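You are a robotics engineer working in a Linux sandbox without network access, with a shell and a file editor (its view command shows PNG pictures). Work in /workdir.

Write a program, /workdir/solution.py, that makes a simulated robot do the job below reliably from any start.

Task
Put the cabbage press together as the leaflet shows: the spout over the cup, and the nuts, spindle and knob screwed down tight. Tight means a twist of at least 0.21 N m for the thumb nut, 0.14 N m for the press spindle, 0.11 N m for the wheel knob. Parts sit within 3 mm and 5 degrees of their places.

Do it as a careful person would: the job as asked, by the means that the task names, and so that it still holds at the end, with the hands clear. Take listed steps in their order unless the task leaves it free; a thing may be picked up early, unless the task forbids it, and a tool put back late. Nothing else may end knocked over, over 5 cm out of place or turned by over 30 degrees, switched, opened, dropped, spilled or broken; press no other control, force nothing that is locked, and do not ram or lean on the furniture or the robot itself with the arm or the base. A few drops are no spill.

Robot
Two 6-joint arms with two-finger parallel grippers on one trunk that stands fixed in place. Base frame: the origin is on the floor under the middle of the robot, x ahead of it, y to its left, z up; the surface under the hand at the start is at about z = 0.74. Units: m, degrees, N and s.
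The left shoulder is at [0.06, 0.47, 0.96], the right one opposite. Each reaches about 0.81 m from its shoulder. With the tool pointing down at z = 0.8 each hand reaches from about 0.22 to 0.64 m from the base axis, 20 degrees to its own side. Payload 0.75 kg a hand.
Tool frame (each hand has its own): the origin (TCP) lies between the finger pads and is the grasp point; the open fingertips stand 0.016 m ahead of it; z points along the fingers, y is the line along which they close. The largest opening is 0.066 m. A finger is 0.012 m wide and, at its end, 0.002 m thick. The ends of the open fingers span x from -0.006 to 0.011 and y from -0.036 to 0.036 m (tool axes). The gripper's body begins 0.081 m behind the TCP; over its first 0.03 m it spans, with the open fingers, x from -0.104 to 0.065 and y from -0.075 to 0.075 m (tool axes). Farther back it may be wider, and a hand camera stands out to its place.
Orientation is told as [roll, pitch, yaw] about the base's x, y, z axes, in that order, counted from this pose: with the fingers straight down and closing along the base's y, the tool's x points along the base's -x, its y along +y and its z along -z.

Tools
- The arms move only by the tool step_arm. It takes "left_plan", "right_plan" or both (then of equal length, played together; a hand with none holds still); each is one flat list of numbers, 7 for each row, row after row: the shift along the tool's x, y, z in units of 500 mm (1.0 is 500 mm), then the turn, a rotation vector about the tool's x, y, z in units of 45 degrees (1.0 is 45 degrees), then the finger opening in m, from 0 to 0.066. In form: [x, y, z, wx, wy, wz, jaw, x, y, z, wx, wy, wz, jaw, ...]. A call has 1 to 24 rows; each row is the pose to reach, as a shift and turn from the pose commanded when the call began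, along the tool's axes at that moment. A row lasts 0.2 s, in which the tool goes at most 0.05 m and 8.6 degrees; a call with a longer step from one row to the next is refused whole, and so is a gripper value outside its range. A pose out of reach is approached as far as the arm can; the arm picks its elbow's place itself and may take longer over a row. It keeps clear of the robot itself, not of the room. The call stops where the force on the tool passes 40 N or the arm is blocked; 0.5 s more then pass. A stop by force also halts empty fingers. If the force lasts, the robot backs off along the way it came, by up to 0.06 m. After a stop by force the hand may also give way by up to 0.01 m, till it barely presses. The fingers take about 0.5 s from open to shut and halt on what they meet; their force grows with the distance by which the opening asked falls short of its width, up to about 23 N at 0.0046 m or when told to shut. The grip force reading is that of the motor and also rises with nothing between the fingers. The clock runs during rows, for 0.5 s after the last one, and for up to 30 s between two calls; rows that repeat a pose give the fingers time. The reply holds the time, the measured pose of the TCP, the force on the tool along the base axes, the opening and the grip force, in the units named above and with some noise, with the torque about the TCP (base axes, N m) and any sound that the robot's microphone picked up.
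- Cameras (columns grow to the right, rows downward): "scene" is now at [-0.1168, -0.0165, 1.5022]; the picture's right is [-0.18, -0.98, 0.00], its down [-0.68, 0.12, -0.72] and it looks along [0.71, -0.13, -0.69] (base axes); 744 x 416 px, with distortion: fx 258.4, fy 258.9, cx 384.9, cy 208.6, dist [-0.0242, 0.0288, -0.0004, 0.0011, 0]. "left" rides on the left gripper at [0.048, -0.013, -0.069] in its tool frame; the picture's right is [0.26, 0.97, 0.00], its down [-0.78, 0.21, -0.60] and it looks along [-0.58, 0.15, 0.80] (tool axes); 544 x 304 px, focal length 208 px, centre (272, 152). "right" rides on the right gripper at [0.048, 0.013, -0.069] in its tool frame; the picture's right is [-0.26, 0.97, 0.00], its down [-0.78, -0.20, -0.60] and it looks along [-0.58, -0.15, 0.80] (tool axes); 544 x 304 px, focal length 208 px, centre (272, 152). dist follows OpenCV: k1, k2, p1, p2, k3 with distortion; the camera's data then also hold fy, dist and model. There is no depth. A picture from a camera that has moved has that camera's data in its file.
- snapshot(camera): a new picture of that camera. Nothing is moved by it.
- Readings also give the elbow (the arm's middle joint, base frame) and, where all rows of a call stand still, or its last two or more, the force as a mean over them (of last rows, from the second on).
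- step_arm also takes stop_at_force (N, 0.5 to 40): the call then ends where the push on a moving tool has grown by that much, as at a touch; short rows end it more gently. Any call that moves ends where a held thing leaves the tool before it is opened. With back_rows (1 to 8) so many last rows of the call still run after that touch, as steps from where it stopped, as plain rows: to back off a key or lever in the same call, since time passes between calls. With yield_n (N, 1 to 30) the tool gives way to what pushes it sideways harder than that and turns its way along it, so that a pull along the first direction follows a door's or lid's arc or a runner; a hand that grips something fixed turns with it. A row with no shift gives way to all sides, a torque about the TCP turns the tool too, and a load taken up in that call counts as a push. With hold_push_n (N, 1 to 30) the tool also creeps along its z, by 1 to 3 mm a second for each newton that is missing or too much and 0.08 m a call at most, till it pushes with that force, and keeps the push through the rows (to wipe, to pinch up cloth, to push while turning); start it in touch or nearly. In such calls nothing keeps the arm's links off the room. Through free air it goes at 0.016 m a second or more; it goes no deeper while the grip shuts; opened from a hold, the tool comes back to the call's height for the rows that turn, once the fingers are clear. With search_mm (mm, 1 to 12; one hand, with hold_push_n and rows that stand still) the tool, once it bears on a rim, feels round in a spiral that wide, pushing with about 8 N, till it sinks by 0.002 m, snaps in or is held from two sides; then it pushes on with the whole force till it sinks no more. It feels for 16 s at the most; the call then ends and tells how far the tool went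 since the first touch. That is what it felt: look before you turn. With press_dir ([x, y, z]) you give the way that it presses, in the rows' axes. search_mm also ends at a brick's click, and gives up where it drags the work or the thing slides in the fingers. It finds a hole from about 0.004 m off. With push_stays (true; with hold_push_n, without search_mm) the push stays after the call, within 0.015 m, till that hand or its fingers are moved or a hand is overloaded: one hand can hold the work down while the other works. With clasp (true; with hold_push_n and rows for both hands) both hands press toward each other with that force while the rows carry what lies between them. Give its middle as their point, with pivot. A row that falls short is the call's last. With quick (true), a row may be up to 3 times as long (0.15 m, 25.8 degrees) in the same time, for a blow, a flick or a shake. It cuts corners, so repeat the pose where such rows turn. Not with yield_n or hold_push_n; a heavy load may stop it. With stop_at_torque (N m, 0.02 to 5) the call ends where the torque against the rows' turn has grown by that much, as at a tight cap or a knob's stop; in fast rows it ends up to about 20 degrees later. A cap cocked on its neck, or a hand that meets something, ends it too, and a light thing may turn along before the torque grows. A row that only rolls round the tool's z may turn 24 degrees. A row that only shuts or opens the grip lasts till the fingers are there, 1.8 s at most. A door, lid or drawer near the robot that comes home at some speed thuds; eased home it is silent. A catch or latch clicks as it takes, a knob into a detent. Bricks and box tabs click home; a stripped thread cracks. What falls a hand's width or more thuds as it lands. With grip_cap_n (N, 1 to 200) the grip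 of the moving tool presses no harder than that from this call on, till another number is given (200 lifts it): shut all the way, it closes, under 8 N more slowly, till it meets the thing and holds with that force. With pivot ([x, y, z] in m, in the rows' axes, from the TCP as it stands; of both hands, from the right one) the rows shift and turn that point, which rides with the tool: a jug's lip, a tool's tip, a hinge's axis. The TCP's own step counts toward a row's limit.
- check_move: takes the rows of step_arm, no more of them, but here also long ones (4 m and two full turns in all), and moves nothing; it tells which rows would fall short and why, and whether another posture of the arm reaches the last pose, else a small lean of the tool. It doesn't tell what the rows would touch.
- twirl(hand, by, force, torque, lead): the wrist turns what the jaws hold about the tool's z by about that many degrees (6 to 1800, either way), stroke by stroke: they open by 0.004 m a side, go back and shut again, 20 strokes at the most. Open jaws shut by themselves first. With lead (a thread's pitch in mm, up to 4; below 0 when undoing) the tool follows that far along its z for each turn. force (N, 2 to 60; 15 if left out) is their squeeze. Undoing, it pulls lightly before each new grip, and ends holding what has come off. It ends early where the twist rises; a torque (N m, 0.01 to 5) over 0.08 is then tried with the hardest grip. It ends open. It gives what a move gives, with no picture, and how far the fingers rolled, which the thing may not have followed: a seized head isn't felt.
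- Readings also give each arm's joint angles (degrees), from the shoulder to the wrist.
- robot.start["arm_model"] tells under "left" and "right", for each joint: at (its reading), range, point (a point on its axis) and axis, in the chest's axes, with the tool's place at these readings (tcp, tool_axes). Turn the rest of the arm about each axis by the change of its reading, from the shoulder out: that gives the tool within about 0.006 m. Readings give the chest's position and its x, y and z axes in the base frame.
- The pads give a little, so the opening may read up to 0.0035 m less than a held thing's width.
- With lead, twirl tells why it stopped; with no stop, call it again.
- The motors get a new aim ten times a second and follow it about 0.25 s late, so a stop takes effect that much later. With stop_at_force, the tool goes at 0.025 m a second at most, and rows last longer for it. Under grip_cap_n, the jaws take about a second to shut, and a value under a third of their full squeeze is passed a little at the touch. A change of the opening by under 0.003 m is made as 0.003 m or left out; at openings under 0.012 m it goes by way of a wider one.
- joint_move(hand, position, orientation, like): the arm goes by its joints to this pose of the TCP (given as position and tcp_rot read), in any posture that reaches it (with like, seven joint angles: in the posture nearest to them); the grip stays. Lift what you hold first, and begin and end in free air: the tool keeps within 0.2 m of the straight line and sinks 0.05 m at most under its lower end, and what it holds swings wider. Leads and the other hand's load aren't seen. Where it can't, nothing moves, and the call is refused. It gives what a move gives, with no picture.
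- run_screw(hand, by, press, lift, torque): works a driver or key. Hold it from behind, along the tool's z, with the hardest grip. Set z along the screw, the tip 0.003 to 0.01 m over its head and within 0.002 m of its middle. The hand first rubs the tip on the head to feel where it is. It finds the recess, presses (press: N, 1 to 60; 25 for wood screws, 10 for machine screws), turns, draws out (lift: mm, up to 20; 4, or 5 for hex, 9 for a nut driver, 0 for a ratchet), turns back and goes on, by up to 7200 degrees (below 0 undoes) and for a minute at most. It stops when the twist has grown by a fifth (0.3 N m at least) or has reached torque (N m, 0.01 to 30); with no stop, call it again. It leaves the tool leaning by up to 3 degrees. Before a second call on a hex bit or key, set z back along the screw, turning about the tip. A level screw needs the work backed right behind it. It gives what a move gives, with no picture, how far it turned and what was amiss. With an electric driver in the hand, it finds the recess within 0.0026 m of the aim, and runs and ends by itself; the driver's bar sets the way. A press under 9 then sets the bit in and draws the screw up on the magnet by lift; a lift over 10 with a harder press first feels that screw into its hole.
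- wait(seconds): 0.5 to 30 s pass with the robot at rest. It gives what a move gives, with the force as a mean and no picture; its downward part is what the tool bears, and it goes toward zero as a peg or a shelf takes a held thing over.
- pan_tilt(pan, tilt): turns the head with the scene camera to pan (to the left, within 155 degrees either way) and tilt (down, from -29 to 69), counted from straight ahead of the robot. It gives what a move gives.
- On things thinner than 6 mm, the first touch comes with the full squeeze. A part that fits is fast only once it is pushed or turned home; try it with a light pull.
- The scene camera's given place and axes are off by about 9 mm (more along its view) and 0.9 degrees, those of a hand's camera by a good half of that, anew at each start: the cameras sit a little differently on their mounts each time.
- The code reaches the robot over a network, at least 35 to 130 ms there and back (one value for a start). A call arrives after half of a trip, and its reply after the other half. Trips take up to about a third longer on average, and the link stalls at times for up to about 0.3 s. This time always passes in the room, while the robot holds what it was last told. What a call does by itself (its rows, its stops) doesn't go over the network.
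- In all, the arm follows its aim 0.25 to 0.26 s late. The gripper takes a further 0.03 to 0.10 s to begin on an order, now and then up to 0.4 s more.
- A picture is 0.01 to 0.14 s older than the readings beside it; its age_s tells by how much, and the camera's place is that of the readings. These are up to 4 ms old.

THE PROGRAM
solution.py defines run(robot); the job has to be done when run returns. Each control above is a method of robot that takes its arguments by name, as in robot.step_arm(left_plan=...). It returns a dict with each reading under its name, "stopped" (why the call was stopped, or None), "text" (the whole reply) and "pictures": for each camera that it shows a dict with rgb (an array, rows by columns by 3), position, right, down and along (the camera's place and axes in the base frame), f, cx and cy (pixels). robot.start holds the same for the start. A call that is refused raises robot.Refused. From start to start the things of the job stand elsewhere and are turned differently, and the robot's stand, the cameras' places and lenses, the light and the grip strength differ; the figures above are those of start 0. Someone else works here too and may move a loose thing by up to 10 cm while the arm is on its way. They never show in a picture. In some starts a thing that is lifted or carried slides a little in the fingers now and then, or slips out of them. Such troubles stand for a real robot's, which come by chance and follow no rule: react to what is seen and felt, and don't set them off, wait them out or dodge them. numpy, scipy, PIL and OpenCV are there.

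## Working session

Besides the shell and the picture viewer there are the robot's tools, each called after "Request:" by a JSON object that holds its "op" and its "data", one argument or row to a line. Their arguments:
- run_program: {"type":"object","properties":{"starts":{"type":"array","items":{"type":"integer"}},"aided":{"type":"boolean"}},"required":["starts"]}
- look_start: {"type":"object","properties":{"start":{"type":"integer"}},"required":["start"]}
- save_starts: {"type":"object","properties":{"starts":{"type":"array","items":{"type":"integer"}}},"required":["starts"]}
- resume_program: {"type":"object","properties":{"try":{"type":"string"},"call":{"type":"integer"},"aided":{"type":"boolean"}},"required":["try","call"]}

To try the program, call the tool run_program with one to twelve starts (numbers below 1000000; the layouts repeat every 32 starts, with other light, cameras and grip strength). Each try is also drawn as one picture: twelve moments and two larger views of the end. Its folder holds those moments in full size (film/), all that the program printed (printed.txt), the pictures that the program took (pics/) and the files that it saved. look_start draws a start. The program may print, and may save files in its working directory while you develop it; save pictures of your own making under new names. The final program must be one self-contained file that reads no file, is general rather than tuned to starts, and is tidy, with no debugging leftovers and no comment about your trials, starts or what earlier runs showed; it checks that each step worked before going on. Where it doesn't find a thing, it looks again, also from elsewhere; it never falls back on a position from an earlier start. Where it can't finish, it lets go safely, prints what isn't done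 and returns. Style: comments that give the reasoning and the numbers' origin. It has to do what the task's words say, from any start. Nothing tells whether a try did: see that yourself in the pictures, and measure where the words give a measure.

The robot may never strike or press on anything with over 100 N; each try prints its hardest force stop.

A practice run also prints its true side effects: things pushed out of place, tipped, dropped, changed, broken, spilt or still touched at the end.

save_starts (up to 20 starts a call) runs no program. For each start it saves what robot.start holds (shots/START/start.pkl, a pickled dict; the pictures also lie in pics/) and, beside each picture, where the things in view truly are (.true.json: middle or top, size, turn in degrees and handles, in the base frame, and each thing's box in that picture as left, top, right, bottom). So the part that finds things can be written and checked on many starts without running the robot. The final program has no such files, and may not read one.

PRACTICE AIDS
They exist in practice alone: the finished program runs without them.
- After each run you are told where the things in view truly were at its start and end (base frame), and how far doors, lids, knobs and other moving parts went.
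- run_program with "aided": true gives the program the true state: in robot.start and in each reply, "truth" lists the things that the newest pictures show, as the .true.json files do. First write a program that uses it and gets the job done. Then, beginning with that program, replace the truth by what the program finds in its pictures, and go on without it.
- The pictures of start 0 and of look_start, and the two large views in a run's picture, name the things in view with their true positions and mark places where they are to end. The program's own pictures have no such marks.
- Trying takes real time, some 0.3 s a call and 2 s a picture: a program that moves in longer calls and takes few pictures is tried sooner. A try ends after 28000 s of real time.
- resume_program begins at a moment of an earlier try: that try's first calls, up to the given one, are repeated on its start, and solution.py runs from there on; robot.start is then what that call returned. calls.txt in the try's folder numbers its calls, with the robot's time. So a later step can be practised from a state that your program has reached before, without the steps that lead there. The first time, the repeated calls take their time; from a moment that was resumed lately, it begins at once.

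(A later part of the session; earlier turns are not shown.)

```bash
cd /workdir; cat src/a_geometry.py src/b_chain.py src/c_pictures.py src/d_shapes.py
```

```text
from collections import namedtuple

import cv2
import numpy as np
from scipy.ndimage import map_coordinates
from scipy.spatial import cKDTree
from scipy.spatial.transform import Rotation

# ----------------------------------------------------------------------------
# Geometry. Lengths are in m, a pose is a 4 x 4 matrix in the robot's base frame.
# ----------------------------------------------------------------------------

MM = 0.001
DEG = np.pi / 180
EX, EY, EZ = np.eye(3)
TABLE = 0.74                             # height of the work surface, from the task


def unit(v):
    return v / (np.linalg.norm(v, axis=-1, keepdims=True) + 1e-12)


def size(v):
    return float(np.linalg.norm(v))


def wrap(angle):
    return (angle + np.pi) % (2 * np.pi) - np.pi


def turn(vector):
    """The rotation matrix of a rotation vector."""
    return cv2.Rodrigues(np.asarray(vector, float))[0]


def turn_of(matrix):
    return Rotation.from_matrix(matrix[:3, :3]).as_rotvec()


def pose(place=(0, 0, 0), axes=np.eye(3)):
    T = np.zeros(np.broadcast_shapes(np.shape(place)[:-1], np.shape(axes)[:-2]) + (4, 4))
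    T[..., :3, :3], T[..., :3, 3], T[..., 3, 3] = axes, place, 1
    return T


def inverse(T):
    return pose(-T[:3, :3].T @ T[:3, 3], T[:3, :3].T)


def carry(T, points):
    return np.asarray(points) @ T[:3, :3].T + T[:3, 3]


def nudged(T, step):
    """T shifted by step[:3] and turned by step[3:] about its own origin, in outer axes."""
    return pose(T[:3, 3] + step[:3], turn(step[3:]) @ T[:3, :3])


def shifted(T, shift):
    return pose(T[..., :3, 3] + shift, T[..., :3, :3])


def step_between(A, B):
    """The step for which nudged(A, step) is B."""
    return np.r_[B[:3, 3] - A[:3, 3], turn_of(B[:3, :3] @ A[:3, :3].T)]


def passed_on(A, B):
    """The matrix that turns a nudge of pose A into that of pose B, which is fixed to it."""
    M = np.eye(6)
    M[:3, 3:] = np.cross(np.eye(3), B[:3, 3] - A[:3, 3]).T
    return M


def both(R):
    """The matrix that turns both halves of a nudge into other axes."""
    return np.kron(np.eye(2), R)


def doubt(shift, tilt):
    """The covariance of a nudge, from its deviations in mm and degrees."""
    return np.diag(np.r_[np.ones(3) * shift * MM, np.ones(3) * tilt * DEG] ** 2)


def standing(x, y, yaw=0.0, z=TABLE):
    return pose((x, y, z), turn(yaw * EZ))


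def yaw_of(T):
    return np.arctan2(T[1, 0], T[0, 0])


def lean_of(T):
    return np.arccos(np.clip(T[2, 2], -1, 1))


def slab(start, way, low, high):
    """The stretch of each ray that lies between two parallel planes."""
    way = np.where(np.abs(way) < 1e-9, 1e-9, way)
    a, b = (low - start) / way, (high - start) / way
    return np.minimum(a, b), np.maximum(a, b)


class Round:
    """A cylinder, cone or tube about its z axis; the measures are given in mm.

    edges names the outlines that show well in pictures: t top rim, b bottom rim,
    i and j top and bottom rim of the bore, s the two flanks.
    """

    def __init__(self, stuff, radius, z0, z1, edges='tbs', bore=0, top=None, at=(0, 0), axes=np.eye(3)):
        self.stuff, self.edges = stuff, edges
        self.r0, self.r1, self.bore = radius * MM, (top or radius) * MM, bore * MM
        self.z0, self.z1 = z0 * MM, z1 * MM
        self.frame = pose(np.r_[at, 0, 0][:3] * MM, axes)

    def outline(self, eye, spacing):
        """Points on the edges and flanks as seen from eye, each with its tangent."""
        rims = dict(t=(self.r1, self.z1), b=(self.r0, self.z0), i=(self.bore, self.z1), j=(self.bore, self.z0))
        for kind in self.edges:
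            if kind in rims:
                r, z = rims[kind]
                a = np.linspace(0, 2 * np.pi, int(np.clip(2 * np.pi * r / spacing, 12, 90)), endpoint=False)
                yield np.c_[r * np.cos(a), r * np.sin(a), z + 0 * a], np.c_[-np.sin(a), np.cos(a), 0 * a]
                continue
            slope = (self.r1 - self.r0) / (self.z1 - self.z0)
            ratio = (self.r0 + slope * (eye[2] - self.z0)) / (size(eye[:2]) + 1e-9)
            if abs(ratio) < 1:
                n = int(np.clip((self.z1 - self.z0) / spacing, 3, 40))
                z = self.z0 + (np.arange(n) + 0.5) / n * (self.z1 - self.z0)
                for a in np.arctan2(eye[1], eye[0]) + np.array([1, -1]) * np.arccos(ratio):
                    out = np.array([np.cos(a), np.sin(a), 0])
                    yield (np.outer(self.r0 + slope * (z - self.z0), out) + np.outer(z, EZ),
                           np.tile(unit(slope * out + EZ), (n, 1)))

    def cast(self, eye, rays):
        """How far each ray goes till it meets the solid, and the number of the face met."""
        def within(r, slope):
            r_eye, r_way = r + slope * (eye[2] - self.z0), slope * rays[:, 2]
            a = np.maximum(rays[:, 0] ** 2 + rays[:, 1] ** 2 - r_way ** 2, 1e-9)
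            b = rays[:, :2] @ eye[:2] - r_eye * r_way
            d = b * b - a * (eye[:2] @ eye[:2] - r_eye ** 2)
            root = np.sqrt(np.abs(d))
            return np.where(d > 0, (-b - root) / a, np.inf), np.where(d > 0, (-b + root) / a, -np.inf)

        near, far = slab(eye[2], rays[:, 2], self.z0, self.z1)
        enter, leave = within(self.r0, (self.r1 - self.r0) / (self.z1 - self.z0))
        face, near, far = (enter > near).astype(int), np.maximum(near, enter), np.minimum(far, leave)
        if self.bore:
            enter, leave = within(self.bore, 0)
            hollow = (near > enter) & (near < leave)
            face, near = np.where(hollow, 2, face), np.where(hollow, leave, near)
        return np.where((near < far) & (near > 0), near, np.inf), face

    def distance(self, points):
        r = np.hypot(points[..., 0], points[..., 1])
        across = np.maximum(r - max(self.r0, self.r1), self.bore - r if self.bore else -1)
        along = np.maximum(self.z0 - points[..., 2], points[..., 2] - self.z1)
        return np.hypot(np.maximum(across, 0), np.maximum(along, 0)) + np.minimum(np.maximum(across, along), 0)


class Block:
    """A box, given in mm; edges as for Round, with s for the upright ones."""

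    def __init__(self, stuff, xs, ys, zs, edges='tbs', axes=np.eye(3)):
        self.stuff, self.edges, self.frame = stuff, edges, pose(axes=axes)
        self.low, self.high = np.array([xs, ys, zs]).T * MM

    def outline(self, eye, spacing):
        (x0, y0, z0), (x1, y1, z1) = self.low, self.high
        ring = [(x0, y0), (x1, y0), (x1, y1), (x0, y1)]
        for a, b in zip(ring, ring[1:] + ring[:1]):
            lines = dict(t=((*a, z1), (*b, z1)), b=((*a, z0), (*b, z0)), s=((*a, z0), (*a, z1)))
            for p, q in (np.array(lines[kind]) for kind in self.edges):
                n = int(np.clip(size(q - p) / spacing, 2, 40))
                yield p + np.outer((np.arange(n) + 1) / (n + 1), q - p), np.tile(unit(q - p), (n, 1))

    def cast(self, eye, rays):
        near, far = slab(eye, rays, self.low, self.high)
        face, near, far = near.argmax(1), near.max(1), far.min(1)
        return np.where((near < far) & (near > 0), near, np.inf), face

    def distance(self, points):
        out = np.maximum(self.low - points, points - self.high)
        return np.linalg.norm(np.maximum(out, 0), axis=-1) + np.minimum(out.max(-1), 0)


class Wedge:
    """The solid between two level rectangles, each given as (x0, x1, y0, y1, z) in mm."""

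    def __init__(self, stuff, foot, tip, edges=True):
        self.stuff, self.frame = stuff, np.eye(4)
        foot, tip = (np.array([(x0, y0, z), (x1, y0, z), (x1, y1, z), (x0, y1, z)]) * MM
                     for x0, x1, y0, y1, z in (foot, tip))
        self.lines = [*zip(foot, tip), *zip(tip, np.roll(tip, 1, 0))] if edges else []
        self.normals = np.vstack([unit(np.cross(np.roll(foot, -1, 0) - foot, tip - foot)), -EZ, EZ])
        self.levels = (self.normals * np.vstack([foot, foot[0], tip[0]])).sum(1)
        self.corners = foot, tip

    def outline(self, eye, spacing):
        for p, q in self.lines:
            n = int(np.clip(size(q - p) / spacing, 1, 25))
            yield p + np.outer((np.arange(n) + 1) / (n + 1), q - p), np.tile(unit(q - p), (n, 1))

    def cast(self, eye, rays):
        closing = rays @ self.normals.T
        way = (self.levels - self.normals @ eye) / np.where(np.abs(closing) < 1e-9, 1e-9, closing)
        enter, far = np.where(closing < 0, way, -np.inf), np.where(closing >= 0, way, np.inf).min(1)
        near = enter.max(1)
        return np.where((near < far) & (near > 0), near, np.inf), enter.argmax(1)

    def distance(self, points):
        return (points @ self.normals.T - self.levels).max(-1)
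from rec import note, note_call, note_picture, note_fit, note_aim, checkpoint, truth_of  #dev
from a_geometry import *

# ----------------------------------------------------------------------------
# The arms' kinematics, as robot.start["arm_model"] gives them. Joints, in radians:
# waist, shoulder, elbow, forearm roll, wrist pitch, wrist roll. All functions take
# one posture or an array of them.
# ----------------------------------------------------------------------------

HANDS = ('left', 'right')
OTHER = dict(left='right', right='left')
SHOULDER = dict(left=np.array([0.06, 0.47, 0.96]), right=np.array([0.06, -0.47, 0.96]))
UPPER_ARM, FOREARM, HAND = np.array([0.0595, 0, 0.3]), 0.3, 0.1997
REACH = size(UPPER_ARM) + FOREARM                                  # shoulder to wrist, stretched
# Inside the joints' ranges by more than their offsets; the wrist stays bent one way, so it never flips.
JOINT_LOW = np.array([-120, -60, 0, -85, 17, -166]) * DEG
JOINT_HIGH = np.array([120, 67, 150, 85, 120, 166]) * DEG
FINGERS_DOWN = np.diag([-1.0, 1.0, -1.0])


def about(axis, angles):
    """Rotation matrices about the x, y or z axis (0, 1, 2)."""
    c, s = np.cos(angles), np.sin(angles)
    i, j = (axis + 1) % 3, (axis + 2) % 3
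    R = np.zeros(np.shape(angles) + (3, 3))
    R[..., axis, axis], R[..., i, i], R[..., j, j], R[..., j, i], R[..., i, j] = 1, c, c, s, -s
    return R


def aimed(heading, tilt, roll=0.0):
    """Tool axes with the fingers tilted from straight down toward a heading."""
    return about(2, heading) @ about(1, -np.asarray(tilt)) @ FINGERS_DOWN @ about(2, roll)


def heading_to(hand, point):
    return np.arctan2(*(point - SHOULDER[hand])[1::-1])


def links(hand, q):
    """The poses of upper arm, forearm, rolled forearm, wrist and tool."""
    waist = about(2, q[..., 0])
    upper, fore = waist @ about(1, q[..., 1]), waist @ about(1, q[..., 1] + q[..., 2])
    rolled = fore @ about(2, q[..., 3])
    bent = rolled @ about(1, q[..., 4])
    elbow = SHOULDER[hand] + upper @ UPPER_ARM
    wrist = elbow + FOREARM * fore[..., 2]
    return (pose(SHOULDER[hand], upper), pose(elbow, fore), pose(wrist, rolled), pose(wrist, bent),
            pose(wrist + HAND * bent[..., 2], bent @ about(2, q[..., 5])))


def tool_at(hand, q):
    return links(hand, q)[-1]


def joints_for(hand, T):
    """The joints for a tool pose, and the reach that is left over (below 0: out of reach or range)."""
    wrist = T[..., :3, 3] - HAND * T[..., :3, 2] - SHOULDER[hand]
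    far, upper, crook = np.linalg.norm(wrist, axis=-1), size(UPPER_ARM), np.arctan2(*UPPER_ARM[::2])
    bend = np.arccos(np.clip((far ** 2 - upper ** 2 - FOREARM ** 2) / (2 * upper * FOREARM), -1, 1))
    waist = np.arctan2(wrist[..., 1], wrist[..., 0])
    rise = (np.arctan2(np.hypot(wrist[..., 0], wrist[..., 1]), wrist[..., 2])
            - np.arctan2(FOREARM * np.sin(bend), upper + FOREARM * np.cos(bend)))
    M = np.swapaxes(about(2, waist) @ about(1, rise + bend), -1, -2) @ T[..., :3, :3]
    q = np.stack([waist, rise - crook, bend + crook, np.arctan2(M[..., 1, 2], M[..., 0, 2]),
                  np.arccos(np.clip(M[..., 2, 2], -1, 1)), np.arctan2(M[..., 2, 1], -M[..., 2, 0])], -1)
    inside = np.minimum(q - JOINT_LOW, JOINT_HIGH - q).min(-1)
    return q, np.where(inside > 0, REACH - far, np.minimum(inside, REACH - far))


def jacobian(hand, q):
    """The tool's nudge for a small turn of each joint."""
    upper, fore, rolled, bent, tool = links(hand, q)
    axes = np.array([EZ, upper[:3, 1], fore[:3, 1], fore[:3, 2], rolled[:3, 1], bent[:3, 2]])
    levers = tool[:3, 3] - np.array([T[:3, 3] for T in (upper, upper, fore, fore, bent, bent)])
    return np.vstack([np.cross(axes, levers).T, axes.T])


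def read_pose(reading, hand):
    axes = Rotation.from_euler('xyz', reading[hand + '_tcp_rot'], degrees=True).as_matrix() @ FINGERS_DOWN
    return pose(reading[hand + '_position'], axes)
from a_geometry import *

# ----------------------------------------------------------------------------
# Pictures: finding the edges that a part's model foretells.
# ----------------------------------------------------------------------------

# Tint of each stuff as (red - green, yellow - blue) over brightness, with the table as grey.
TINT = dict(green=(-0.12, 0.05), red=(0.30, 0.15), brass=(0.09, 0.30), wood=(0.08, 0.14))
# Which of two grey stuffs is the brighter, where that does not depend on reflections.
SHADE = dict(black=-1, finger=-1, hole=-1, table=0, green=0, red=0, brass=0, wood=0)


def tint_of(rgb):
    r, g, b = np.moveaxis(rgb, -1, 0)
    return np.stack([r - g, (r + g) / 2 - b], -1) / (r + g + b + 0.1)[..., None]


class Picture:
    """One camera picture with its lens model."""

    def __init__(self, shot, balance=(1, 1, 1)):
        self.rgb = (shot['rgb'] * np.asarray(balance) / 255).astype(np.float32)
        self.focal = np.array([shot['f'], shot.get('fy', shot['f'])])
        self.centre = np.array([shot['cx'], shot['cy']]) - 0.5      # pixel centres are whole numbers
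        self.dist = np.array(shot.get('dist', np.zeros(5)), float)
        self.extent = np.array(self.rgb.shape[1::-1])
        u, _, v = np.linalg.svd(np.array([shot['right'], shot['down'], shot['along']]).T)
        self.told = pose(shot['position'], u @ v)
        self.maps = {}

    def pixels(self, points):
        """Where points, given in the camera's axes, show."""
        xy = np.clip(points[..., :2] / np.maximum(points[..., 2:], 1e-3), -3, 3)
        if self.dist.any():
            k1, k2, p1, p2, k3 = self.dist
            x, y = xy[..., :1], xy[..., 1:]
            rr = x * x + y * y
            xy = xy * (1 + rr * (k1 + rr * (k2 + rr * k3))) + np.concatenate(
                [2 * p1 * x * y + p2 * (rr + 2 * x * x), p1 * (rr + 2 * y * y) + 2 * p2 * x * y], -1)
        return xy * self.focal + self.centre

    def rays(self, pixels):
        """Unit rays through pixels, in the camera's axes."""
        xy = (pixels - self.centre) / self.focal
        for _ in range(6 if self.dist.any() else 0):
            xy = xy + 0.8 * (pixels - self.pixels(np.c_[xy, np.ones(len(xy))])) / self.focal
        return unit(np.c_[xy, np.ones(len(xy))])

    def inside(self, pixels, border=3):
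        return np.all((pixels > border) & (pixels < self.extent - 1 - border), -1)

    def sample(self, pixels, image=None):
        image = self.rgb if image is None else image
        return np.stack([map_coordinates(image[..., k], [pixels[..., 1], pixels[..., 0]], order=1, mode='nearest')
                         for k in range(image.shape[2])], -1)

    def slopes(self, blur):
        """Gradients along x and y of the two tints and of log brightness, at one scale."""
        if blur not in self.maps:
            soft = cv2.GaussianBlur(self.rgb, (0, 0), 0.7)
            layers = cv2.GaussianBlur(np.dstack([tint_of(soft), np.log(soft.mean(2) + 0.06)]), (0, 0), blur)
            gain = 2.5 * np.hypot(blur, 1.0)                       # a step of 1 then peaks at about 1
            self.maps[blur] = np.concatenate([np.gradient(layers, axis=a) for a in (1, 0)], -1) * gain
        return self.maps[blur]


def first_hits(solids, eye, rays):
    """For each ray the distance to the nearest of the (solid, pose) pairs, its index and face."""
    depth, which, face = np.full(len(rays), np.inf), np.full(len(rays), -1), np.zeros(len(rays), int)
    for k, (solid, T) in enumerate(solids):
        d, f = solid.cast(carry(inverse(T), eye), rays @ T[:3, :3])
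        nearer = d < depth
        depth[nearer], which[nearer], face[nearer] = d[nearer], k, f[nearer]
    return depth, which, face


class Edges:
    """The visible edge points of some solids, and what should lie on their two sides."""

    def __init__(self, picture, camera, own, others=(), spacing=5.0):
        self.picture, eye, to_camera = picture, camera[:3, 3], inverse(camera)
        points, tangents, lines, owners = [np.zeros((0, 3))], [np.zeros((0, 3))], [], []
        for k, (solid, T) in enumerate(own):
            step = spacing * max(size(T[:3, 3] - eye), 0.06) / picture.focal[0]
            for p, t in solid.outline(carry(inverse(T), eye), step):
                lines += [len(points)] * len(p)
                owners += [k] * len(p)
                points.append(carry(T, p))
                tangents.append(t @ T[:3, :3].T)
        points, tangents = np.vstack(points), np.vstack(tangents)
        local = carry(to_camera, points)
        at = picture.pixels(local)
        along = picture.pixels(carry(to_camera, points + 1e-4 * tangents)) - at
        # Lines seen nearly end-on are thinned out, so that the points lie evenly in the picture.
        gone = np.cumsum(np.minimum(np.linalg.norm(np.diff(at, axis=0, prepend=at[:1]), axis=1), spacing)) // (0.8 * spacing)
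        keep = (local[:, 2] > 0.015) & picture.inside(at) & (np.diff(gone, prepend=-1) > 0)
        points, at, normal = points[keep], at[keep], unit(along[keep])[:, ::-1] * [1, -1]
        lines, owners = np.array(lines, int)[keep], np.array(owners, int)[keep]

        # An edge shows if nothing hides it and the rays just beside it meet different faces.
        solids, reach = [*own, *others], np.linalg.norm(points - eye, axis=1)
        rays = picture.rays(np.vstack([at, at - normal, at + normal, at - 3 * normal, at + 3 * normal]))
        depth, which, face = (a.reshape(5, -1) for a in first_hits(solids, eye, rays @ camera[:3, :3].T))
        flank = np.array([k < len(own) and isinstance(s, Round) for k, (s, _) in enumerate(solids)] + [False])
        grazing = (which[1] != which[2]) & flank[which[0]] & (which[0] == owners) & (face[0] == 1)
        seen = depth[0] > reach - np.where(grazing, 4 * MM, 1.5 * MM)
        seen &= (which[1] != which[2]) | (face[1] != face[2])
        seen &= (which[1] == owners) | (which[2] == owners)
        seen &= np.all((which < len(own)) | (depth > reach - 3 * MM), 0)
        stuffs = np.array([s.stuff for s, _ in solids] + ['table'], object)[which[1:3]]
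        bored = np.array([0 < getattr(s, 'bore', 0) < 7 * MM for s, _ in solids] + [False])
        stuffs[bored[which[1:3]] & (face[1:3] == 2)] = 'hole'
        self.points, self.at, self.normal = points[seen], at[seen], normal[seen]
        self.lines, self.owners = lines[seen], owners[seen]
        sides = list(zip(*stuffs[:, seen]))
        self.tint = np.array([np.subtract(TINT.get(b, (0, 0)), TINT.get(a, (0, 0))) * ('hole' not in (a, b))
                              for a, b in sides]).reshape(-1, 2)
        self.shade = np.array([SHADE[b] - SHADE[a] if a in SHADE and b in SHADE else 0 for a, b in sides])
        self.tinted = np.linalg.norm(self.tint, axis=1) > 0.05
        # Bare steel mirrors what is round it, so its upright faces often show no edge.
        mirror = (stuffs == 'steel') & (face[1:3] > 0)
        self.clear = np.where(mirror.any(0), 0.5, 1.0)[seen]

    def __len__(self):
        return len(self.points)

    def agreement(self, tint, shade):
        """From 0 to 1: how well steps in tint and log brightness suit each edge. Last axis: the edges."""
        by_tint = np.tanh(np.maximum((tint * unit(self.tint)).sum(-1), 0) / 0.06)
        by_shade = np.tanh(np.where(self.shade == 0, np.abs(shade), np.maximum(shade * self.shade, 0)) / 0.25)
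        return np.where(self.tinted, by_tint, np.maximum(by_shade, 0.7 * np.tanh(
            np.linalg.norm(tint, axis=-1) / 0.1) * (self.shade == 0)))

    def support(self, pixels, blur):
        """Mean agreement of the edges for many trial places at once (trials x edges x 2)."""
        u = np.clip(np.rint(pixels).astype(int), 0, self.picture.extent - 1)
        g = self.picture.slopes(blur)[u[..., 1], u[..., 0]]
        across = g[..., :3] * self.normal[:, :1] + g[..., 3:] * self.normal[:, 1:]
        along = g[..., :3] * self.normal[:, 1:] - g[..., 3:] * self.normal[:, :1]
        across = np.sign(across) * np.maximum(np.abs(across) - np.abs(along), 0)
        weight = np.where(self.tinted, 1.0, 0.6)
        return self.agreement(across[..., :2], across[..., 2]) @ weight / weight.sum()

    def measure(self, spread):
        """For each edge point, where the picture's edge lies along the normal (px) and how surely."""
        n = int(np.ceil(2.5 * spread + 2.5)) * 2
        offsets = np.arange(-n, n + 1) / 2
        line = self.at + offsets[:, None, None] * self.normal
        aside = self.normal[:, ::-1] * [1, -1]
        colour = sum(self.picture.sample(line + k * aside) for k in (-1, 0, 1)) / 3
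        steep = np.linalg.norm(colour[4:-2] - colour[2:-4], axis=-1)
        before, after = colour[:-6], colour[6:]
        sure = self.agreement(tint_of(after) - tint_of(before),
                              np.log((after.mean(-1) + 0.06) / (before.mean(-1) + 0.06)))
        sure = (sure * np.tanh(steep / 0.04))[1:-1] * (steep[1:-1] >= steep[:-2]) * (steep[1:-1] > steep[2:])
        bend = np.minimum(steep[:-2] - 2 * steep[1:-1] + steep[2:], -1e-6)
        place = offsets[4:-4, None] + np.clip((steep[:-2] - steep[2:]) / bend / 4, -0.5, 0.5)
        best = (sure * np.exp(-0.5 * (place / spread) ** 2)).argmax(0), np.arange(len(self))
        return place[best], sure[best]

    def motion(self, camera, origin):
        """How the pixels move (edges x 2 x 6) as the solids are nudged about origin."""
        to_camera = inverse(camera)
        flow = np.stack([self.picture.pixels(carry(to_camera, self.points + 1e-5 * e)) - self.at
                         for e in np.eye(3)], -1) / 1e-5
        return np.concatenate([flow, np.cross((self.points - origin)[:, None], flow)], -1)


def sweep(edges, motion, covariance, random):
    """The likeliest nudge of the solids, by ever narrower clouds of trials drawn from covariance."""
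    values, vectors = np.linalg.eigh(covariance)
    root = vectors * np.sqrt(np.maximum(values, 0))
    flow = motion @ root
    mean, cloud = np.zeros(6), np.eye(6) * 1.3
    for count in (2500, 800, 600, 400, 400):
        width = np.sqrt(((flow @ cloud) ** 2).sum((1, 2)).mean())
        blur = 4 if width > 14 else 2 if width > 4 else 1
        trials = mean + np.r_[np.zeros((1, 6)), random.normal(size=(count, 6))] @ cloud.T
        score = edges.support(edges.at + np.einsum('eij,tj->tei', flow, trials), blur)
        elite = trials[np.argsort(0.004 * (trials ** 2).sum(1) - score)[:max(count // 80, 10)]]
        mean = elite[0]
        cloud = np.linalg.cholesky(0.5 * np.cov(elite.T) + 0.08 * cloud @ cloud.T)
    return root @ mean
from b_chain import *
from c_pictures import *

# ----------------------------------------------------------------------------
# Shapes, in mm, as measured in close-up pictures. A part's origin is the middle of its
# foot, with z up as it sits in the press.
# ----------------------------------------------------------------------------

ROD_Y, RING_X = 85, -78                  # from the pedestal's axis, with x away from the robot
ALONG_X = about(1, np.pi / 2)
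SHAPES = dict(
    base=[Block('green', (-111.5, 59.3), (-104.4, 104.4), (3, 12.4)),
          Round('green', 45.3, 12.4, 45.6, top=40),
          Round('steel', 27.3, 12.4, 17.9, 'ti', bore=24.1, at=(RING_X, 0)),
          *[Round('steel', 3.6, 12.4, 152, 's', at=(0, y)) for y in (-ROD_Y, ROD_Y)],
          *[Round('steel', 3.3, 152, 167, 'ts', at=(0, y)) for y in (-ROD_Y, ROD_Y)]],
    cup=[Round('white', 22.5, 1, 26, 'tis', bore=20.1, top=23.7), Round('white', 20.1, 0, 3, '')],
    pan=[Round('steel', 60, 3, 30, 'tis', bore=57.4), Round('steel', 57.4, 0, 8, ''),
         Round('steel', 42.4, 8, 13.3, 't'), Round('steel', 4, 60, 79, 'ts', at=(0, 0, 8), axes=ALONG_X)],
    basket=[Round('wood', 48.3, 1, 62, 'tijs', bore=43.6)],
    plunger=[Round('wood', 42.1, 1, 8.7), Round('steel', 10.3, 8.7, 65, 'ts')],
    sleeve=[Round('steel', 9.9, 0, 121, 'tbis', bore=4.6)],
    beam=[Block('green', (-103, 103), (-15.9, 15.9), (0.5, 16)),
          *[Round('hole', r, 15.9, 16.05, 't', at=(x, 0)) for x, r in ((-ROD_Y, 3.9), (0, 6.3), (ROD_Y, 3.9))]],
    nut=[Round('brass', 14.6, 4.9, 15, 'tbsi', bore=4.5), Round('brass', 9, 0, 4.9, '')],
    spindle=[Round('steel', 6.6, 0.5, 40, 'bs'), Round('brass', 13.6, 40, 55), Round('steel', 3.4, 55, 81.5, 'ts')],
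    wheel=[Round('red', 45.8, 2.6, 10.1, 'tbijs', bore=37.8), Round('red', 11.9, 0, 14, 'ti', bore=4.2),
           *[Round('red', 3.2, 12, 38, 's', at=(0, 0, 6.5), axes=about(2, a * DEG) @ ALONG_X) for a in (0, 120, 240)]],
    knob=[Round('black', 12.6, 0.5, 17.9), Round('black', 12.6, 17.9, 23, 'ts', top=7.9)],
    board=[Block('wood', (-84.7, 84.7), (-29.6, 29.6), (0, 11.3)), Round('wood', 14, 11.3, 36, 'ti', bore=7.1, at=(55, 0))],
    leaflet=[Wedge('paper', (0, 193, -210, 210, 0), (96, 97, -210, 210, 265))])


BY_WALL = ('pan', 'basket', 'wheel')       # too wide for the fingers, so held by the wall or rim


def kind_of(name):
    return name.split()[0]


def finger(side):
    """One finger of the shut gripper: its tapered end, whose edges show well, and its root."""
    def level(x0, x1, inner, outer, z):
        return (x0, x1, *sorted((side * inner, side * outer)), z)
    return [Wedge('finger', level(-15.4, 16.6, 3.8, 19.9, -25), level(-1.35, 8.95, 0, 0.1, 15.5)),
            Wedge('finger', level(-27, 35, 6, 25, -58), level(-16, 19, 3.8, 21, -25), edges=False),
            Wedge('finger', level(-22, 28, 6, 26, -81), level(-27, 35, 6, 25, -58), edges=False)]


FINGERS = {side: finger(side) for side in (1, -1)}
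RAIL = Block('black', (-25, 25), (-75, 75), (-102, -81), '')
MOTOR = Block('black', (-28, 28), (-32, 32), (-165, -102), '')
CAMERA = Block('black', (25, 65), (-28, 28), (-98, -66), '')
BRACKET = Block('black', (-104, -25), (-24, 24), (-150, -81), '')
WRIST, LOWER_ARM, UPPER = Round('black', 38, -30, 60, ''), Round('black', 38, -300, 0, ''), Round('black', 45, 0, 300, '')
PLATFORM = Block('black', (-300, 175), (-700, 700), (500, 835), '')      # what the arms stand on


def finger_balls():
    """Balls that fill the +y finger, with its pad; a row is x, y, z and radius."""
    zs = (-75, -58, -40, -25, -14, -5, 2, 7, 11, 14.5)
    low, high = np.interp(zs, (-58, -25, 0, 16), (-27, -16, -7, -6)), np.interp(zs, (-58, -25, 16), (35, 19, 9.5))
    inner, outer = np.interp(zs, (-58, -25, -5), (6, 3.8, 0)), np.interp(zs, (-58, -25, 16), (26, 20.5, 2))
    return np.array([(x, (a + b) / 2, z, (b - a) / 2) for z, x0, x1, a, b in zip(zs, low, high, inner, outer)
                     for x in np.linspace(x0 + (b - a) / 2, x1 - (b - a) / 2, 4)]) * MM


def block_balls(block, radius):
    grid = [np.linspace(a + 0.7 * radius, b - 0.7 * radius, max(round((b - a) / (1.5 * radius)), 1))
            for a, b in zip(block.low, block.high)]
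    return np.array([(x, y, z, radius) for x in grid[0] for y in grid[1] for z in grid[2]])


def skin_balls(kind, pitch=11 * MM):
    """Balls that cover a part's surface."""
    grid = np.stack(np.meshgrid(*[np.arange(-20, 26) * pitch] * 3), -1).reshape(-1, 3)
    off = np.min([solid.distance(carry(inverse(solid.frame), grid)) for solid in SHAPES[kind]], 0)
    near = np.abs(off) < 0.5 * pitch
    return np.c_[grid[near], np.maximum(1 * MM - off[near], 0)]


FINGER_BALLS = finger_balls()
BODY_BALLS = np.vstack([block_balls(RAIL, 17 * MM), block_balls(MOTOR, 24 * MM),
                        block_balls(CAMERA, 16 * MM), block_balls(BRACKET, 19 * MM)])
SKIN = {kind: skin_balls(kind) for kind in SHAPES}
# The middle and radius of a ball round each part.
MIDDLE = {kind: (balls[:, :3].min(0) + balls[:, :3].max(0)) / 2 for kind, balls in SKIN.items()}
BOUND = {kind: np.linalg.norm(balls[:, :3] - MIDDLE[kind], axis=1).max() + 8 * MM for kind, balls in SKIN.items()}
```

```bash
cd /workdir; cat src/e_world.py src/f_sight.py src/g_room.py src/g2_plans.py
```

```text
from d_shapes import *

# ----------------------------------------------------------------------------
# What is known: one Kalman filter over the arms' errors, the cameras' mounts and the parts.
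# ----------------------------------------------------------------------------

# The tool lies some mm and some degrees off its reading; nearly all of that is a fixed
# offset of each joint. The rest, the slop, changes over about a hand's breadth of travel.
SLOP, SLOP_TRAVEL = doubt(0.6, 0.2), 0.15
MODEL_ERROR = doubt(0.15, 0.25)          # no picture places a part better than its shape is known


class World:
    """A tree of frames. Each has a pose in its parent's frame and six rows of the covariance."""

    def __init__(self, start):
        self.poses, self.parents, self.rows, self.cov = {}, {}, {}, np.zeros((0, 0))
        self.joints, self.offsets, self.slop, self.opening = {}, {}, {}, {}
        self.random = np.random.default_rng(0)
        for hand in HANDS:
            tool = read_pose(start, hand)
            self.joints[hand], self.offsets[hand], self.slop[hand] = joints_for(hand, tool)[0], np.zeros(6), np.zeros(6)
            back = np.linalg.inv(jacobian(hand, np.array([0, 20, 70, 0, 90, 0]) * DEG))
            self.reserve(hand + ' offsets', back @ doubt(4, 3) @ back.T + np.eye(6) * (0.4 * DEG) ** 2)
            self.reserve(hand, SLOP)
            self.add(hand + ' camera', inverse(tool) @ Picture(start['pictures'][hand]).told, doubt(4.5, 0.5), hand)
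        self.update(start)

    def reserve(self, name, cov):
        if name not in self.rows:
            self.rows[name] = slice(len(self.cov), len(self.cov) + 6)
            self.cov = np.pad(self.cov, (0, 6))
        rows = self.rows[name]
        self.cov[rows], self.cov[:, rows] = 0, 0
        self.cov[rows, rows] = cov

    def add(self, name, T, cov, parent=None):
        self.reserve(name, cov)
        self.poses[name], self.parents[name] = T, parent

    def update(self, reading):
        """Follow the arms' readings."""
        for hand in HANDS:
            tool, rows = read_pose(reading, hand), self.rows[hand]
            step = step_between(tool_at(hand, self.joints[hand]), tool)
            kept = np.exp(-(size(step[:3]) + 0.1 * size(step[3:])) / SLOP_TRAVEL)
            self.slop[hand] *= kept
            self.cov[rows] *= kept
            self.cov[:, rows] *= kept
            self.cov[rows, rows] += (1 - kept ** 2) * SLOP
            self.joints[hand], self.opening[hand] = joints_for(hand, tool)[0], reading[hand + '_gripper_width']

    def posture(self, hand):
        return self.joints[hand] + self.offsets[hand]

    def at(self, name):
        """The best guess of a frame's true pose."""
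        if name in HANDS:
            return nudged(tool_at(name, self.posture(name)), self.slop[name])
        return np.eye(4) if name is None else self.at(self.parents[name]) @ self.poses[name]

    def leverage(self, name):
        """How a frame is nudged by each of the filter's unknowns."""
        J = np.zeros((6, len(self.cov)))
        if name in HANDS:
            J[:, self.rows[name + ' offsets']], J[:, self.rows[name]] = jacobian(name, self.posture(name)), np.eye(6)
        elif name is not None:
            above = self.at(self.parents[name])
            J = passed_on(above, self.at(name)) @ self.leverage(self.parents[name])
            J[:, self.rows[name]] += both(above[:3, :3])
        return J

    def relative(self, name, other):
        """The same, as seen from another frame."""
        return self.leverage(name) - passed_on(self.at(other), self.at(name)) @ self.leverage(other)

    def spread(self, name, other=None):
        J = self.relative(name, other)
        return J @ self.cov @ J.T

    def attach(self, name, parent):
        """From now on the part rides with that parent."""
        change = np.eye(len(self.cov))
        change[self.rows[name]] = both(self.at(parent)[:3, :3].T) @ self.relative(name, parent)
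        self.cov = change @ self.cov @ change.T
        self.poses[name], self.parents[name] = inverse(self.at(parent)) @ self.at(name), parent

    def loosen(self, name, cov, step=np.zeros(6)):
        """The part has moved by about that step; both are in the base frame's axes."""
        inner = both(self.at(self.parents[name])[:3, :3].T)
        self.cov[self.rows[name], self.rows[name]] += inner @ cov @ inner.T
        self.poses[name] = nudged(self.poses[name], inner @ step)

    def absorb(self, J, weight, pull):
        """Take in a measurement of J @ unknowns, given by its weight matrix and weighted value."""
        gain = self.cov @ J.T @ np.linalg.inv(np.eye(len(J)) + weight @ J @ self.cov @ J.T)
        change = gain @ pull
        self.cov -= gain @ weight @ J @ self.cov
        self.cov = (self.cov + self.cov.T) / 2
        for hand in HANDS:
            self.offsets[hand] += change[self.rows[hand + ' offsets']]
            self.slop[hand] += change[self.rows[hand]]
        for name, T in self.poses.items():
            self.poses[name] = nudged(T, change[self.rows[name]])

    def assume(self, name, other, T, ways, deviations):
        """Contact tells that the part lies at pose T, seen from other, along the given nudges."""
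        ways, weight = np.atleast_2d(ways), np.diag(np.asarray(deviations, float) ** -2)
        self.absorb(ways @ self.relative(name, other), weight, weight @ ways @ step_between(self.at(name), T))

    def play(self, name, shift, tilt):
        """The covariance of a held part's slide in the fingers; the deviations are in the tool's axes."""
        pads = self.at(self.parents[name]) @ pose(0.008 * EZ)
        M = passed_on(pads, self.at(name)) @ both(pads[:3, :3])
        return M @ doubt(np.array(shift), np.array(tilt)) @ M.T

    def leeway(self, name):
        """How far a part may have got unnoticed."""
        if self.parents[name] in HANDS:
            return self.play(name, (3, 0.5, 3), (6 if kind_of(name) in BY_WALL else 0.5, 5, 3 if kind_of(name) in BY_WALL else 0.5))
        return doubt(np.array([5, 5, 0.3]), np.array([0.2, 0.2, 4]))

    def parts(self):
        return [name for name in self.poses if kind_of(name) in SHAPES]

    def held(self, hand):
        return next((name for name in self.parts() if self.parents[name] == hand), None)

    def solids(self, name, T=None):
        """(solid, pose) pairs of a part, or of a hand's fingers."""
        T = self.at(name) if T is None else T
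        if name in HANDS:
            return [(solid, T @ pose(side * EY * self.opening[name] / 2)) for side in FINGERS for solid in FINGERS[side]]
        return [(solid, T @ solid.frame) for solid in SHAPES[kind_of(name)]]

    def scenery(self, eye, name):
        """All else that may hide a thing or lie behind it."""
        pairs = [pair for other in [*self.parts(), *HANDS] if other != name for pair in self.solids(other)]
        for hand in HANDS:
            if self.parents[eye] != hand:
                upper, _, rolled, bent, tool = links(hand, self.posture(hand))
                pairs += [(UPPER, upper @ pose(axes=about(1, np.arctan2(*UPPER_ARM[::2])))), (LOWER_ARM, rolled),
                          (WRIST, bent), *[(block, tool) for block in (RAIL, MOTOR, CAMERA, BRACKET)]]
        return pairs + [(PLATFORM, np.eye(4))]
from e_world import *

# ----------------------------------------------------------------------------
# Fitting a known part to a picture.
# ----------------------------------------------------------------------------


class Fit:
    """A part's shape fitted to one picture, starting from where the filter expects it."""

    def __init__(self, world, eye, picture, name, extra=np.zeros((6, 6))):
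        self.world, self.eye, self.picture, self.name = world, eye, picture, name
        self.camera, self.expected = world.at(eye), world.at(name)
        self.prior = world.spread(name, eye) + MODEL_ERROR + extra
        self.others = world.scenery(eye, name)
        self.step, self.quality, self.count = np.zeros(6), 0.0, 0

    def edges(self, spacing):
        T = nudged(self.expected, self.step)
        edges = Edges(self.picture, self.camera, self.world.solids(self.name, T), self.others, spacing)
        return edges, edges.motion(self.camera, T[:3, 3])

    def run(self):
        prior = self.prior
        for _ in range(3):
            edges, motion = self.edges(6)
            if len(edges) < 10:
                return self
            across = np.einsum('ei,eij->ej', edges.normal, motion)
            blur = np.sqrt(np.mean(np.einsum('ei,ij,ej->e', across, prior, across)))
            if blur < 1.6:
                break
            self.step += sweep(edges, motion, prior, self.world.random)
            prior = prior * min(0.1, (3 / blur) ** 2)
        for spreads in ((2.5, 2.0), (1.5, 1.2, 1.0)):
            edges, motion = self.edges(3)
            if len(edges) < 15:
                return self
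            across, built = np.einsum('ei,eij->ej', edges.normal, motion), self.step.copy()
            base = edges.at
            for spread in spreads:
                edges.at = base + motion @ (self.step - built)
                off, sure = edges.measure(spread)
                weight = sure / (1 + (off / (0.6 * spread)) ** 2) ** 2
                self.weight = across.T @ (across * weight[:, None]) / 0.8 ** 2
                self.pull = across.T @ (weight * off) / 0.8 ** 2 + self.weight @ self.step
                self.step = self.prior @ np.linalg.solve(np.eye(6) + self.weight @ self.prior, self.pull)
        self.shown = edges, off, weight
        self.quality, self.count = float((sure * np.exp(-off ** 2 / 2)).sum() / edges.clear.sum()), len(edges)
        self.surprise = float(self.step @ np.linalg.solve(self.prior, self.step))
        return self

    def absorb(self):
        damp = np.linalg.inv(np.eye(6) + self.weight @ MODEL_ERROR)
        self.world.absorb(self.world.relative(self.name, self.eye), damp @ self.weight, damp @ self.pull)
from f_sight import *

# ----------------------------------------------------------------------------
# Room to move: the arms and what they carry are clouds of balls, the rest are solids.
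# ----------------------------------------------------------------------------


def moved(T, balls):
    """Balls carried by one pose or by many."""
    centres = balls[:, :3] @ np.swapaxes(T[..., :3, :3], -1, -2) + T[..., None, :3, 3]
    return np.concatenate([centres, np.broadcast_to(balls[:, 3:], centres.shape[:-1] + (1,))], -1)


def finger_cloud(opening):
    one = FINGER_BALLS + [0, opening / 2, 0, 0]
    return np.vstack([one, one * [1, -1, 1, 1]])


def arm_cloud(hand, q, opening, load=None):
    """The balls of an arm in one posture or many; load is more balls, in the tool's frame."""
    _, _, rolled, bent, tool = links(hand, q)
    forearm = np.array([(0, 0, -z, 0.045) for z in np.arange(0, 0.31, 0.05)])
    in_tool = [finger_cloud(opening), BODY_BALLS] + ([] if load is None else [load])
    return np.concatenate([moved(tool, np.vstack(in_tool)), moved(rolled, forearm),
                           moved(bent, np.array([(0, 0, 0.04, 0.042)]))], -2)


class Room:
    """The things that one arm has to keep clear of. poses overrides where parts are; None leaves one out."""

    GUARD = 0.014                        # the robot refuses to come this near to its own body
    FAR = 0.04                           # gaps wider than this are all the same

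    def __init__(self, world, hand=None, poses=None, other=None, floor=True):
        poses = {**{name: world.at(name) for name in world.parts() if world.parents[name] not in HANDS}, **(poses or {})}
        self.parts = [(name, T) for name, T in poses.items() if T is not None]
        self.hand, self.other, self.floor = hand, other, floor

    def gaps(self, balls):
        """The free space round each cloud of balls (... x balls x 4)."""
        flat = balls.reshape(-1, 4)
        points, gap = flat[:, :3], np.full(len(flat), self.FAR)
        if self.floor:
            gap = np.minimum(gap, np.minimum(points[:, 2] - TABLE, PLATFORM.distance(points) - self.GUARD) - flat[:, 3])
        for name, T in self.parts:
            kind = kind_of(name)
            near = np.flatnonzero(np.linalg.norm(points - carry(T, MIDDLE[kind]), axis=1) < BOUND[kind] + flat[:, 3] + self.FAR)
            if len(near):
                local = carry(inverse(T), points[near])
                off = np.min([solid.distance(carry(inverse(solid.frame), local)) for solid in SHAPES[kind]], 0)
                gap[near] = np.minimum(gap[near], off - flat[near, 3])
        if self.other is not None:
            apart = cKDTree(self.other[:, :3]).query(points, 6, distance_upper_bound=0.14)
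            radii = np.r_[self.other[:, 3], 0][apart[1]]
            gap = np.minimum(gap, (apart[0] - radii).min(1) - flat[:, 3])
        return gap.reshape(balls.shape[:-1]).min(-1)

    def around(self, T, opening, load=None):
        """The least free space round the arm at some tool poses."""
        return float(np.min(self.gaps(arm_cloud(self.hand, joints_for(self.hand, T)[0], opening, load))))
from g_room import *

# ----------------------------------------------------------------------------
# Choosing grips, and places to look from.
# ----------------------------------------------------------------------------

WIDE = 0.066
BACK_OFF = 0.04                          # the hand waits this far before a grip, and leaves as far after it
# How a part is gripped: width between the pads, distance of that spot from the part's axis, its
# heights with the best one first, and how far before the TCP it lies. The tips reach to 16.
HOLDS = dict(cup=(47, 0, (18,), 8), pan=(2.6, 58.7, (23.5,), 6), basket=(4.7, 46, (50,), 2),
             plunger=(20.6, 0, (54,), 5), sleeve=(19.8, 0, (104, 113, 90), 4), beam=(31.8, 0, (9,), 10),
             nut=(29, 0, (10,), 9), knob=(25.2, 0, (11,), 8), wheel=(8, 41.8, (7,), 11.5),
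             spindle=(27.5, 0, (47.5,), 8))


class Grips:
    """All ways to grip one kind of part, as tool poses in the part's frame."""

    def __init__(self, kind):
        width, radius, heights, ahead = HOLDS[kind]
        headings = np.arange(0, 360, 180 if kind == 'beam' else 15)
        shifts = (0, -15, 15, -30, 30) if kind == 'beam' else (0,)
        tilts = np.arange(-100, 101, 10) if radius == 0 else np.arange(-50, 51, 10)
        heading, self.tilt, level, shift = (a.ravel() for a in np.meshgrid(headings * DEG, tilts * DEG, range(len(heights)), shifts))
        axes = aimed(heading, self.tilt)
        sides = (1, -1) if radius else (0,)
        self.spot = np.vstack([(side * radius * axes[..., 1] + np.outer(np.take(heights, level), EZ) + np.outer(shift, EX)) * MM
                               for side in sides])
        axes, self.tilt = np.vstack([axes] * len(sides)), np.tile(self.tilt, len(sides))
        self.poses, self.width = pose(self.spot - ahead * MM * axes[..., 2], axes), width * MM
        # A spot beside the part's middle, or a tilt at a wall, lets the part swing in the fingers.
        self.cost = np.tile(0.2 * level + (shift / 25) ** 2, len(sides)) + (radius > 0) * (self.tilt / (30 * DEG)) ** 2
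        self.opening = min(self.width + 14 * MM, WIDE)


GRIPS = {kind: Grips(kind) for kind in HOLDS}


def backed_off(T, distance=BACK_OFF):
    """The tool drawn back from a grip, half along the fingers and half upward."""
    return shifted(T, distance * unit(EZ - T[..., :3, 2]))


def strain(hand, *poses):
    """How awkward the worst of these poses is; infinite where one is out of reach."""
    worst = 0
    for T in poses:
        q, spare = joints_for(hand, T)
        tilt = np.arccos(np.clip(-T[..., 2, 2], -1, 1))
        cost = ((tilt / (50 * DEG)) ** 2 + np.exp(-np.maximum(spare, 0) / 0.012) + 0.3 * (q[..., 3] / (60 * DEG)) ** 2
                + 0.15 * (q[..., 5] / np.pi) ** 2 + 0.5 * np.exp((JOINT_LOW[4] - q[..., 4]) / (10 * DEG)))
        worst = np.maximum(worst, np.where(spare > 4 * MM, cost, np.inf))
    return worst


class Stop:
    """One end of a move: where a part is taken up or set down, and how far straight up it goes from there."""

    def __init__(self, world, name, poses, rise, upright=False, elsewhere=None):
        self.name, self.poses, self.rise, self.upright = name, np.reshape(poses, (-1, 4, 4)), rise, upright
        self.world, self.elsewhere, self.known = world, elsewhere or {}, {}

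    def strains(self, hand, grips):
        """For each of the part's poses and each grip."""
        T = self.poses[:, None] @ grips
        cost = strain(hand, T, backed_off(T), shifted(T, self.rise * EZ))
        return np.where(T[..., 2, 2] < -0.9999, cost, np.inf) if self.upright else cost

    def crowding(self, hand, k, grip):
        """How tight it is for the hand there; infinite where it would touch something."""
        T = self.poses[k] @ grip
        key = hand, np.round(T, 4).tobytes()
            grips = GRIPS[kind_of(self.name)]
            way = np.array([T, backed_off(T, 0.3 * BACK_OFF), backed_off(T)])
            own = Room(self.world, hand, {**dict.fromkeys(self.world.parts()), self.name: self.poses[k]})
            gap = own.around(way, grips.opening)
            if gap > 0:
                room = Room(self.world, hand, {**self.elsewhere, self.name: None}, floor=False)
                gap = min(room.around(way, grips.opening), room.around(shifted(T, np.outer((0.5, 1), self.rise * EZ)), grips.width))
            self.known[key] = 2 * np.exp(-gap / (4 * MM)) if gap > 0.5 * MM else np.inf


Move = namedtuple('Move', 'cost hand grip goal')


def best_move(source, target, hands=HANDS, grips=None):
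    """The best hand and grip to bring a part from one stop to the other, or None."""
    table = GRIPS[kind_of(source.name)]
    poses, extra = (table.poses, table.cost) if grips is None else (np.array(grips), np.zeros(len(grips)))
    options = []
    for hand in hands:
        first = source.strains(hand, poses)[0] + extra
        usable = np.flatnonzero(np.isfinite(first))
        total = first[usable] + target.strains(hand, poses[usable])
        options += [(total[k, j], hand, usable[j], k) for k, j in np.argwhere(np.isfinite(total))]
    best = None
    for cost, hand, j, k in sorted(options):
        if best and cost > best.cost - 0.15:
            break
        cost += source.crowding(hand, 0, poses[j])
        cost += target.crowding(hand, k, poses[j]) if np.isfinite(cost) else 0
        if cost < (best.cost if best else np.inf):
            best = Move(cost, hand, poses[j], target.poses[k])
    return best


def viewpoints(world, hand, point, far, slant, heading=None):
    """Tool poses that show a point from about that far and that slant off the vertical, best first."""
    turns = np.meshgrid(heading_to(hand, point) + np.arange(-80, 81, 20) * DEG, np.arange(-40, 61, 10) * DEG,
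                        np.array([0, -50, 50, -100, 100, -150, 150]) * DEG, far * np.array([0.85, 1, 1.2, 1.5, 1.9]))
    around, tilt, roll, distance = (a.ravel() for a in turns)
    axes, camera = aimed(around, tilt, roll), world.poses[hand + ' camera']
    sight = axes @ camera[:3, :3] @ unit(np.array([0, -0.38, 1]))        # above the fingers in the picture
    T = pose(point - distance[:, None] * sight - axes @ camera[:3, 3], axes)
    q = joints_for(hand, T)[0]
    cost = (0.5 * strain(hand, T) + ((np.arccos(-sight[:, 2]) - slant) / (20 * DEG)) ** 2 + 6 * np.log(distance / far) ** 2
            + 0.2 * np.abs(q - world.posture(hand)).max(1))
    if heading is not None:
        cost += (wrap(np.arctan2(sight[:, 1], sight[:, 0]) - heading) / (35 * DEG)) ** 2
    return T[np.argsort(cost)[:np.isfinite(cost).sum()]]
```

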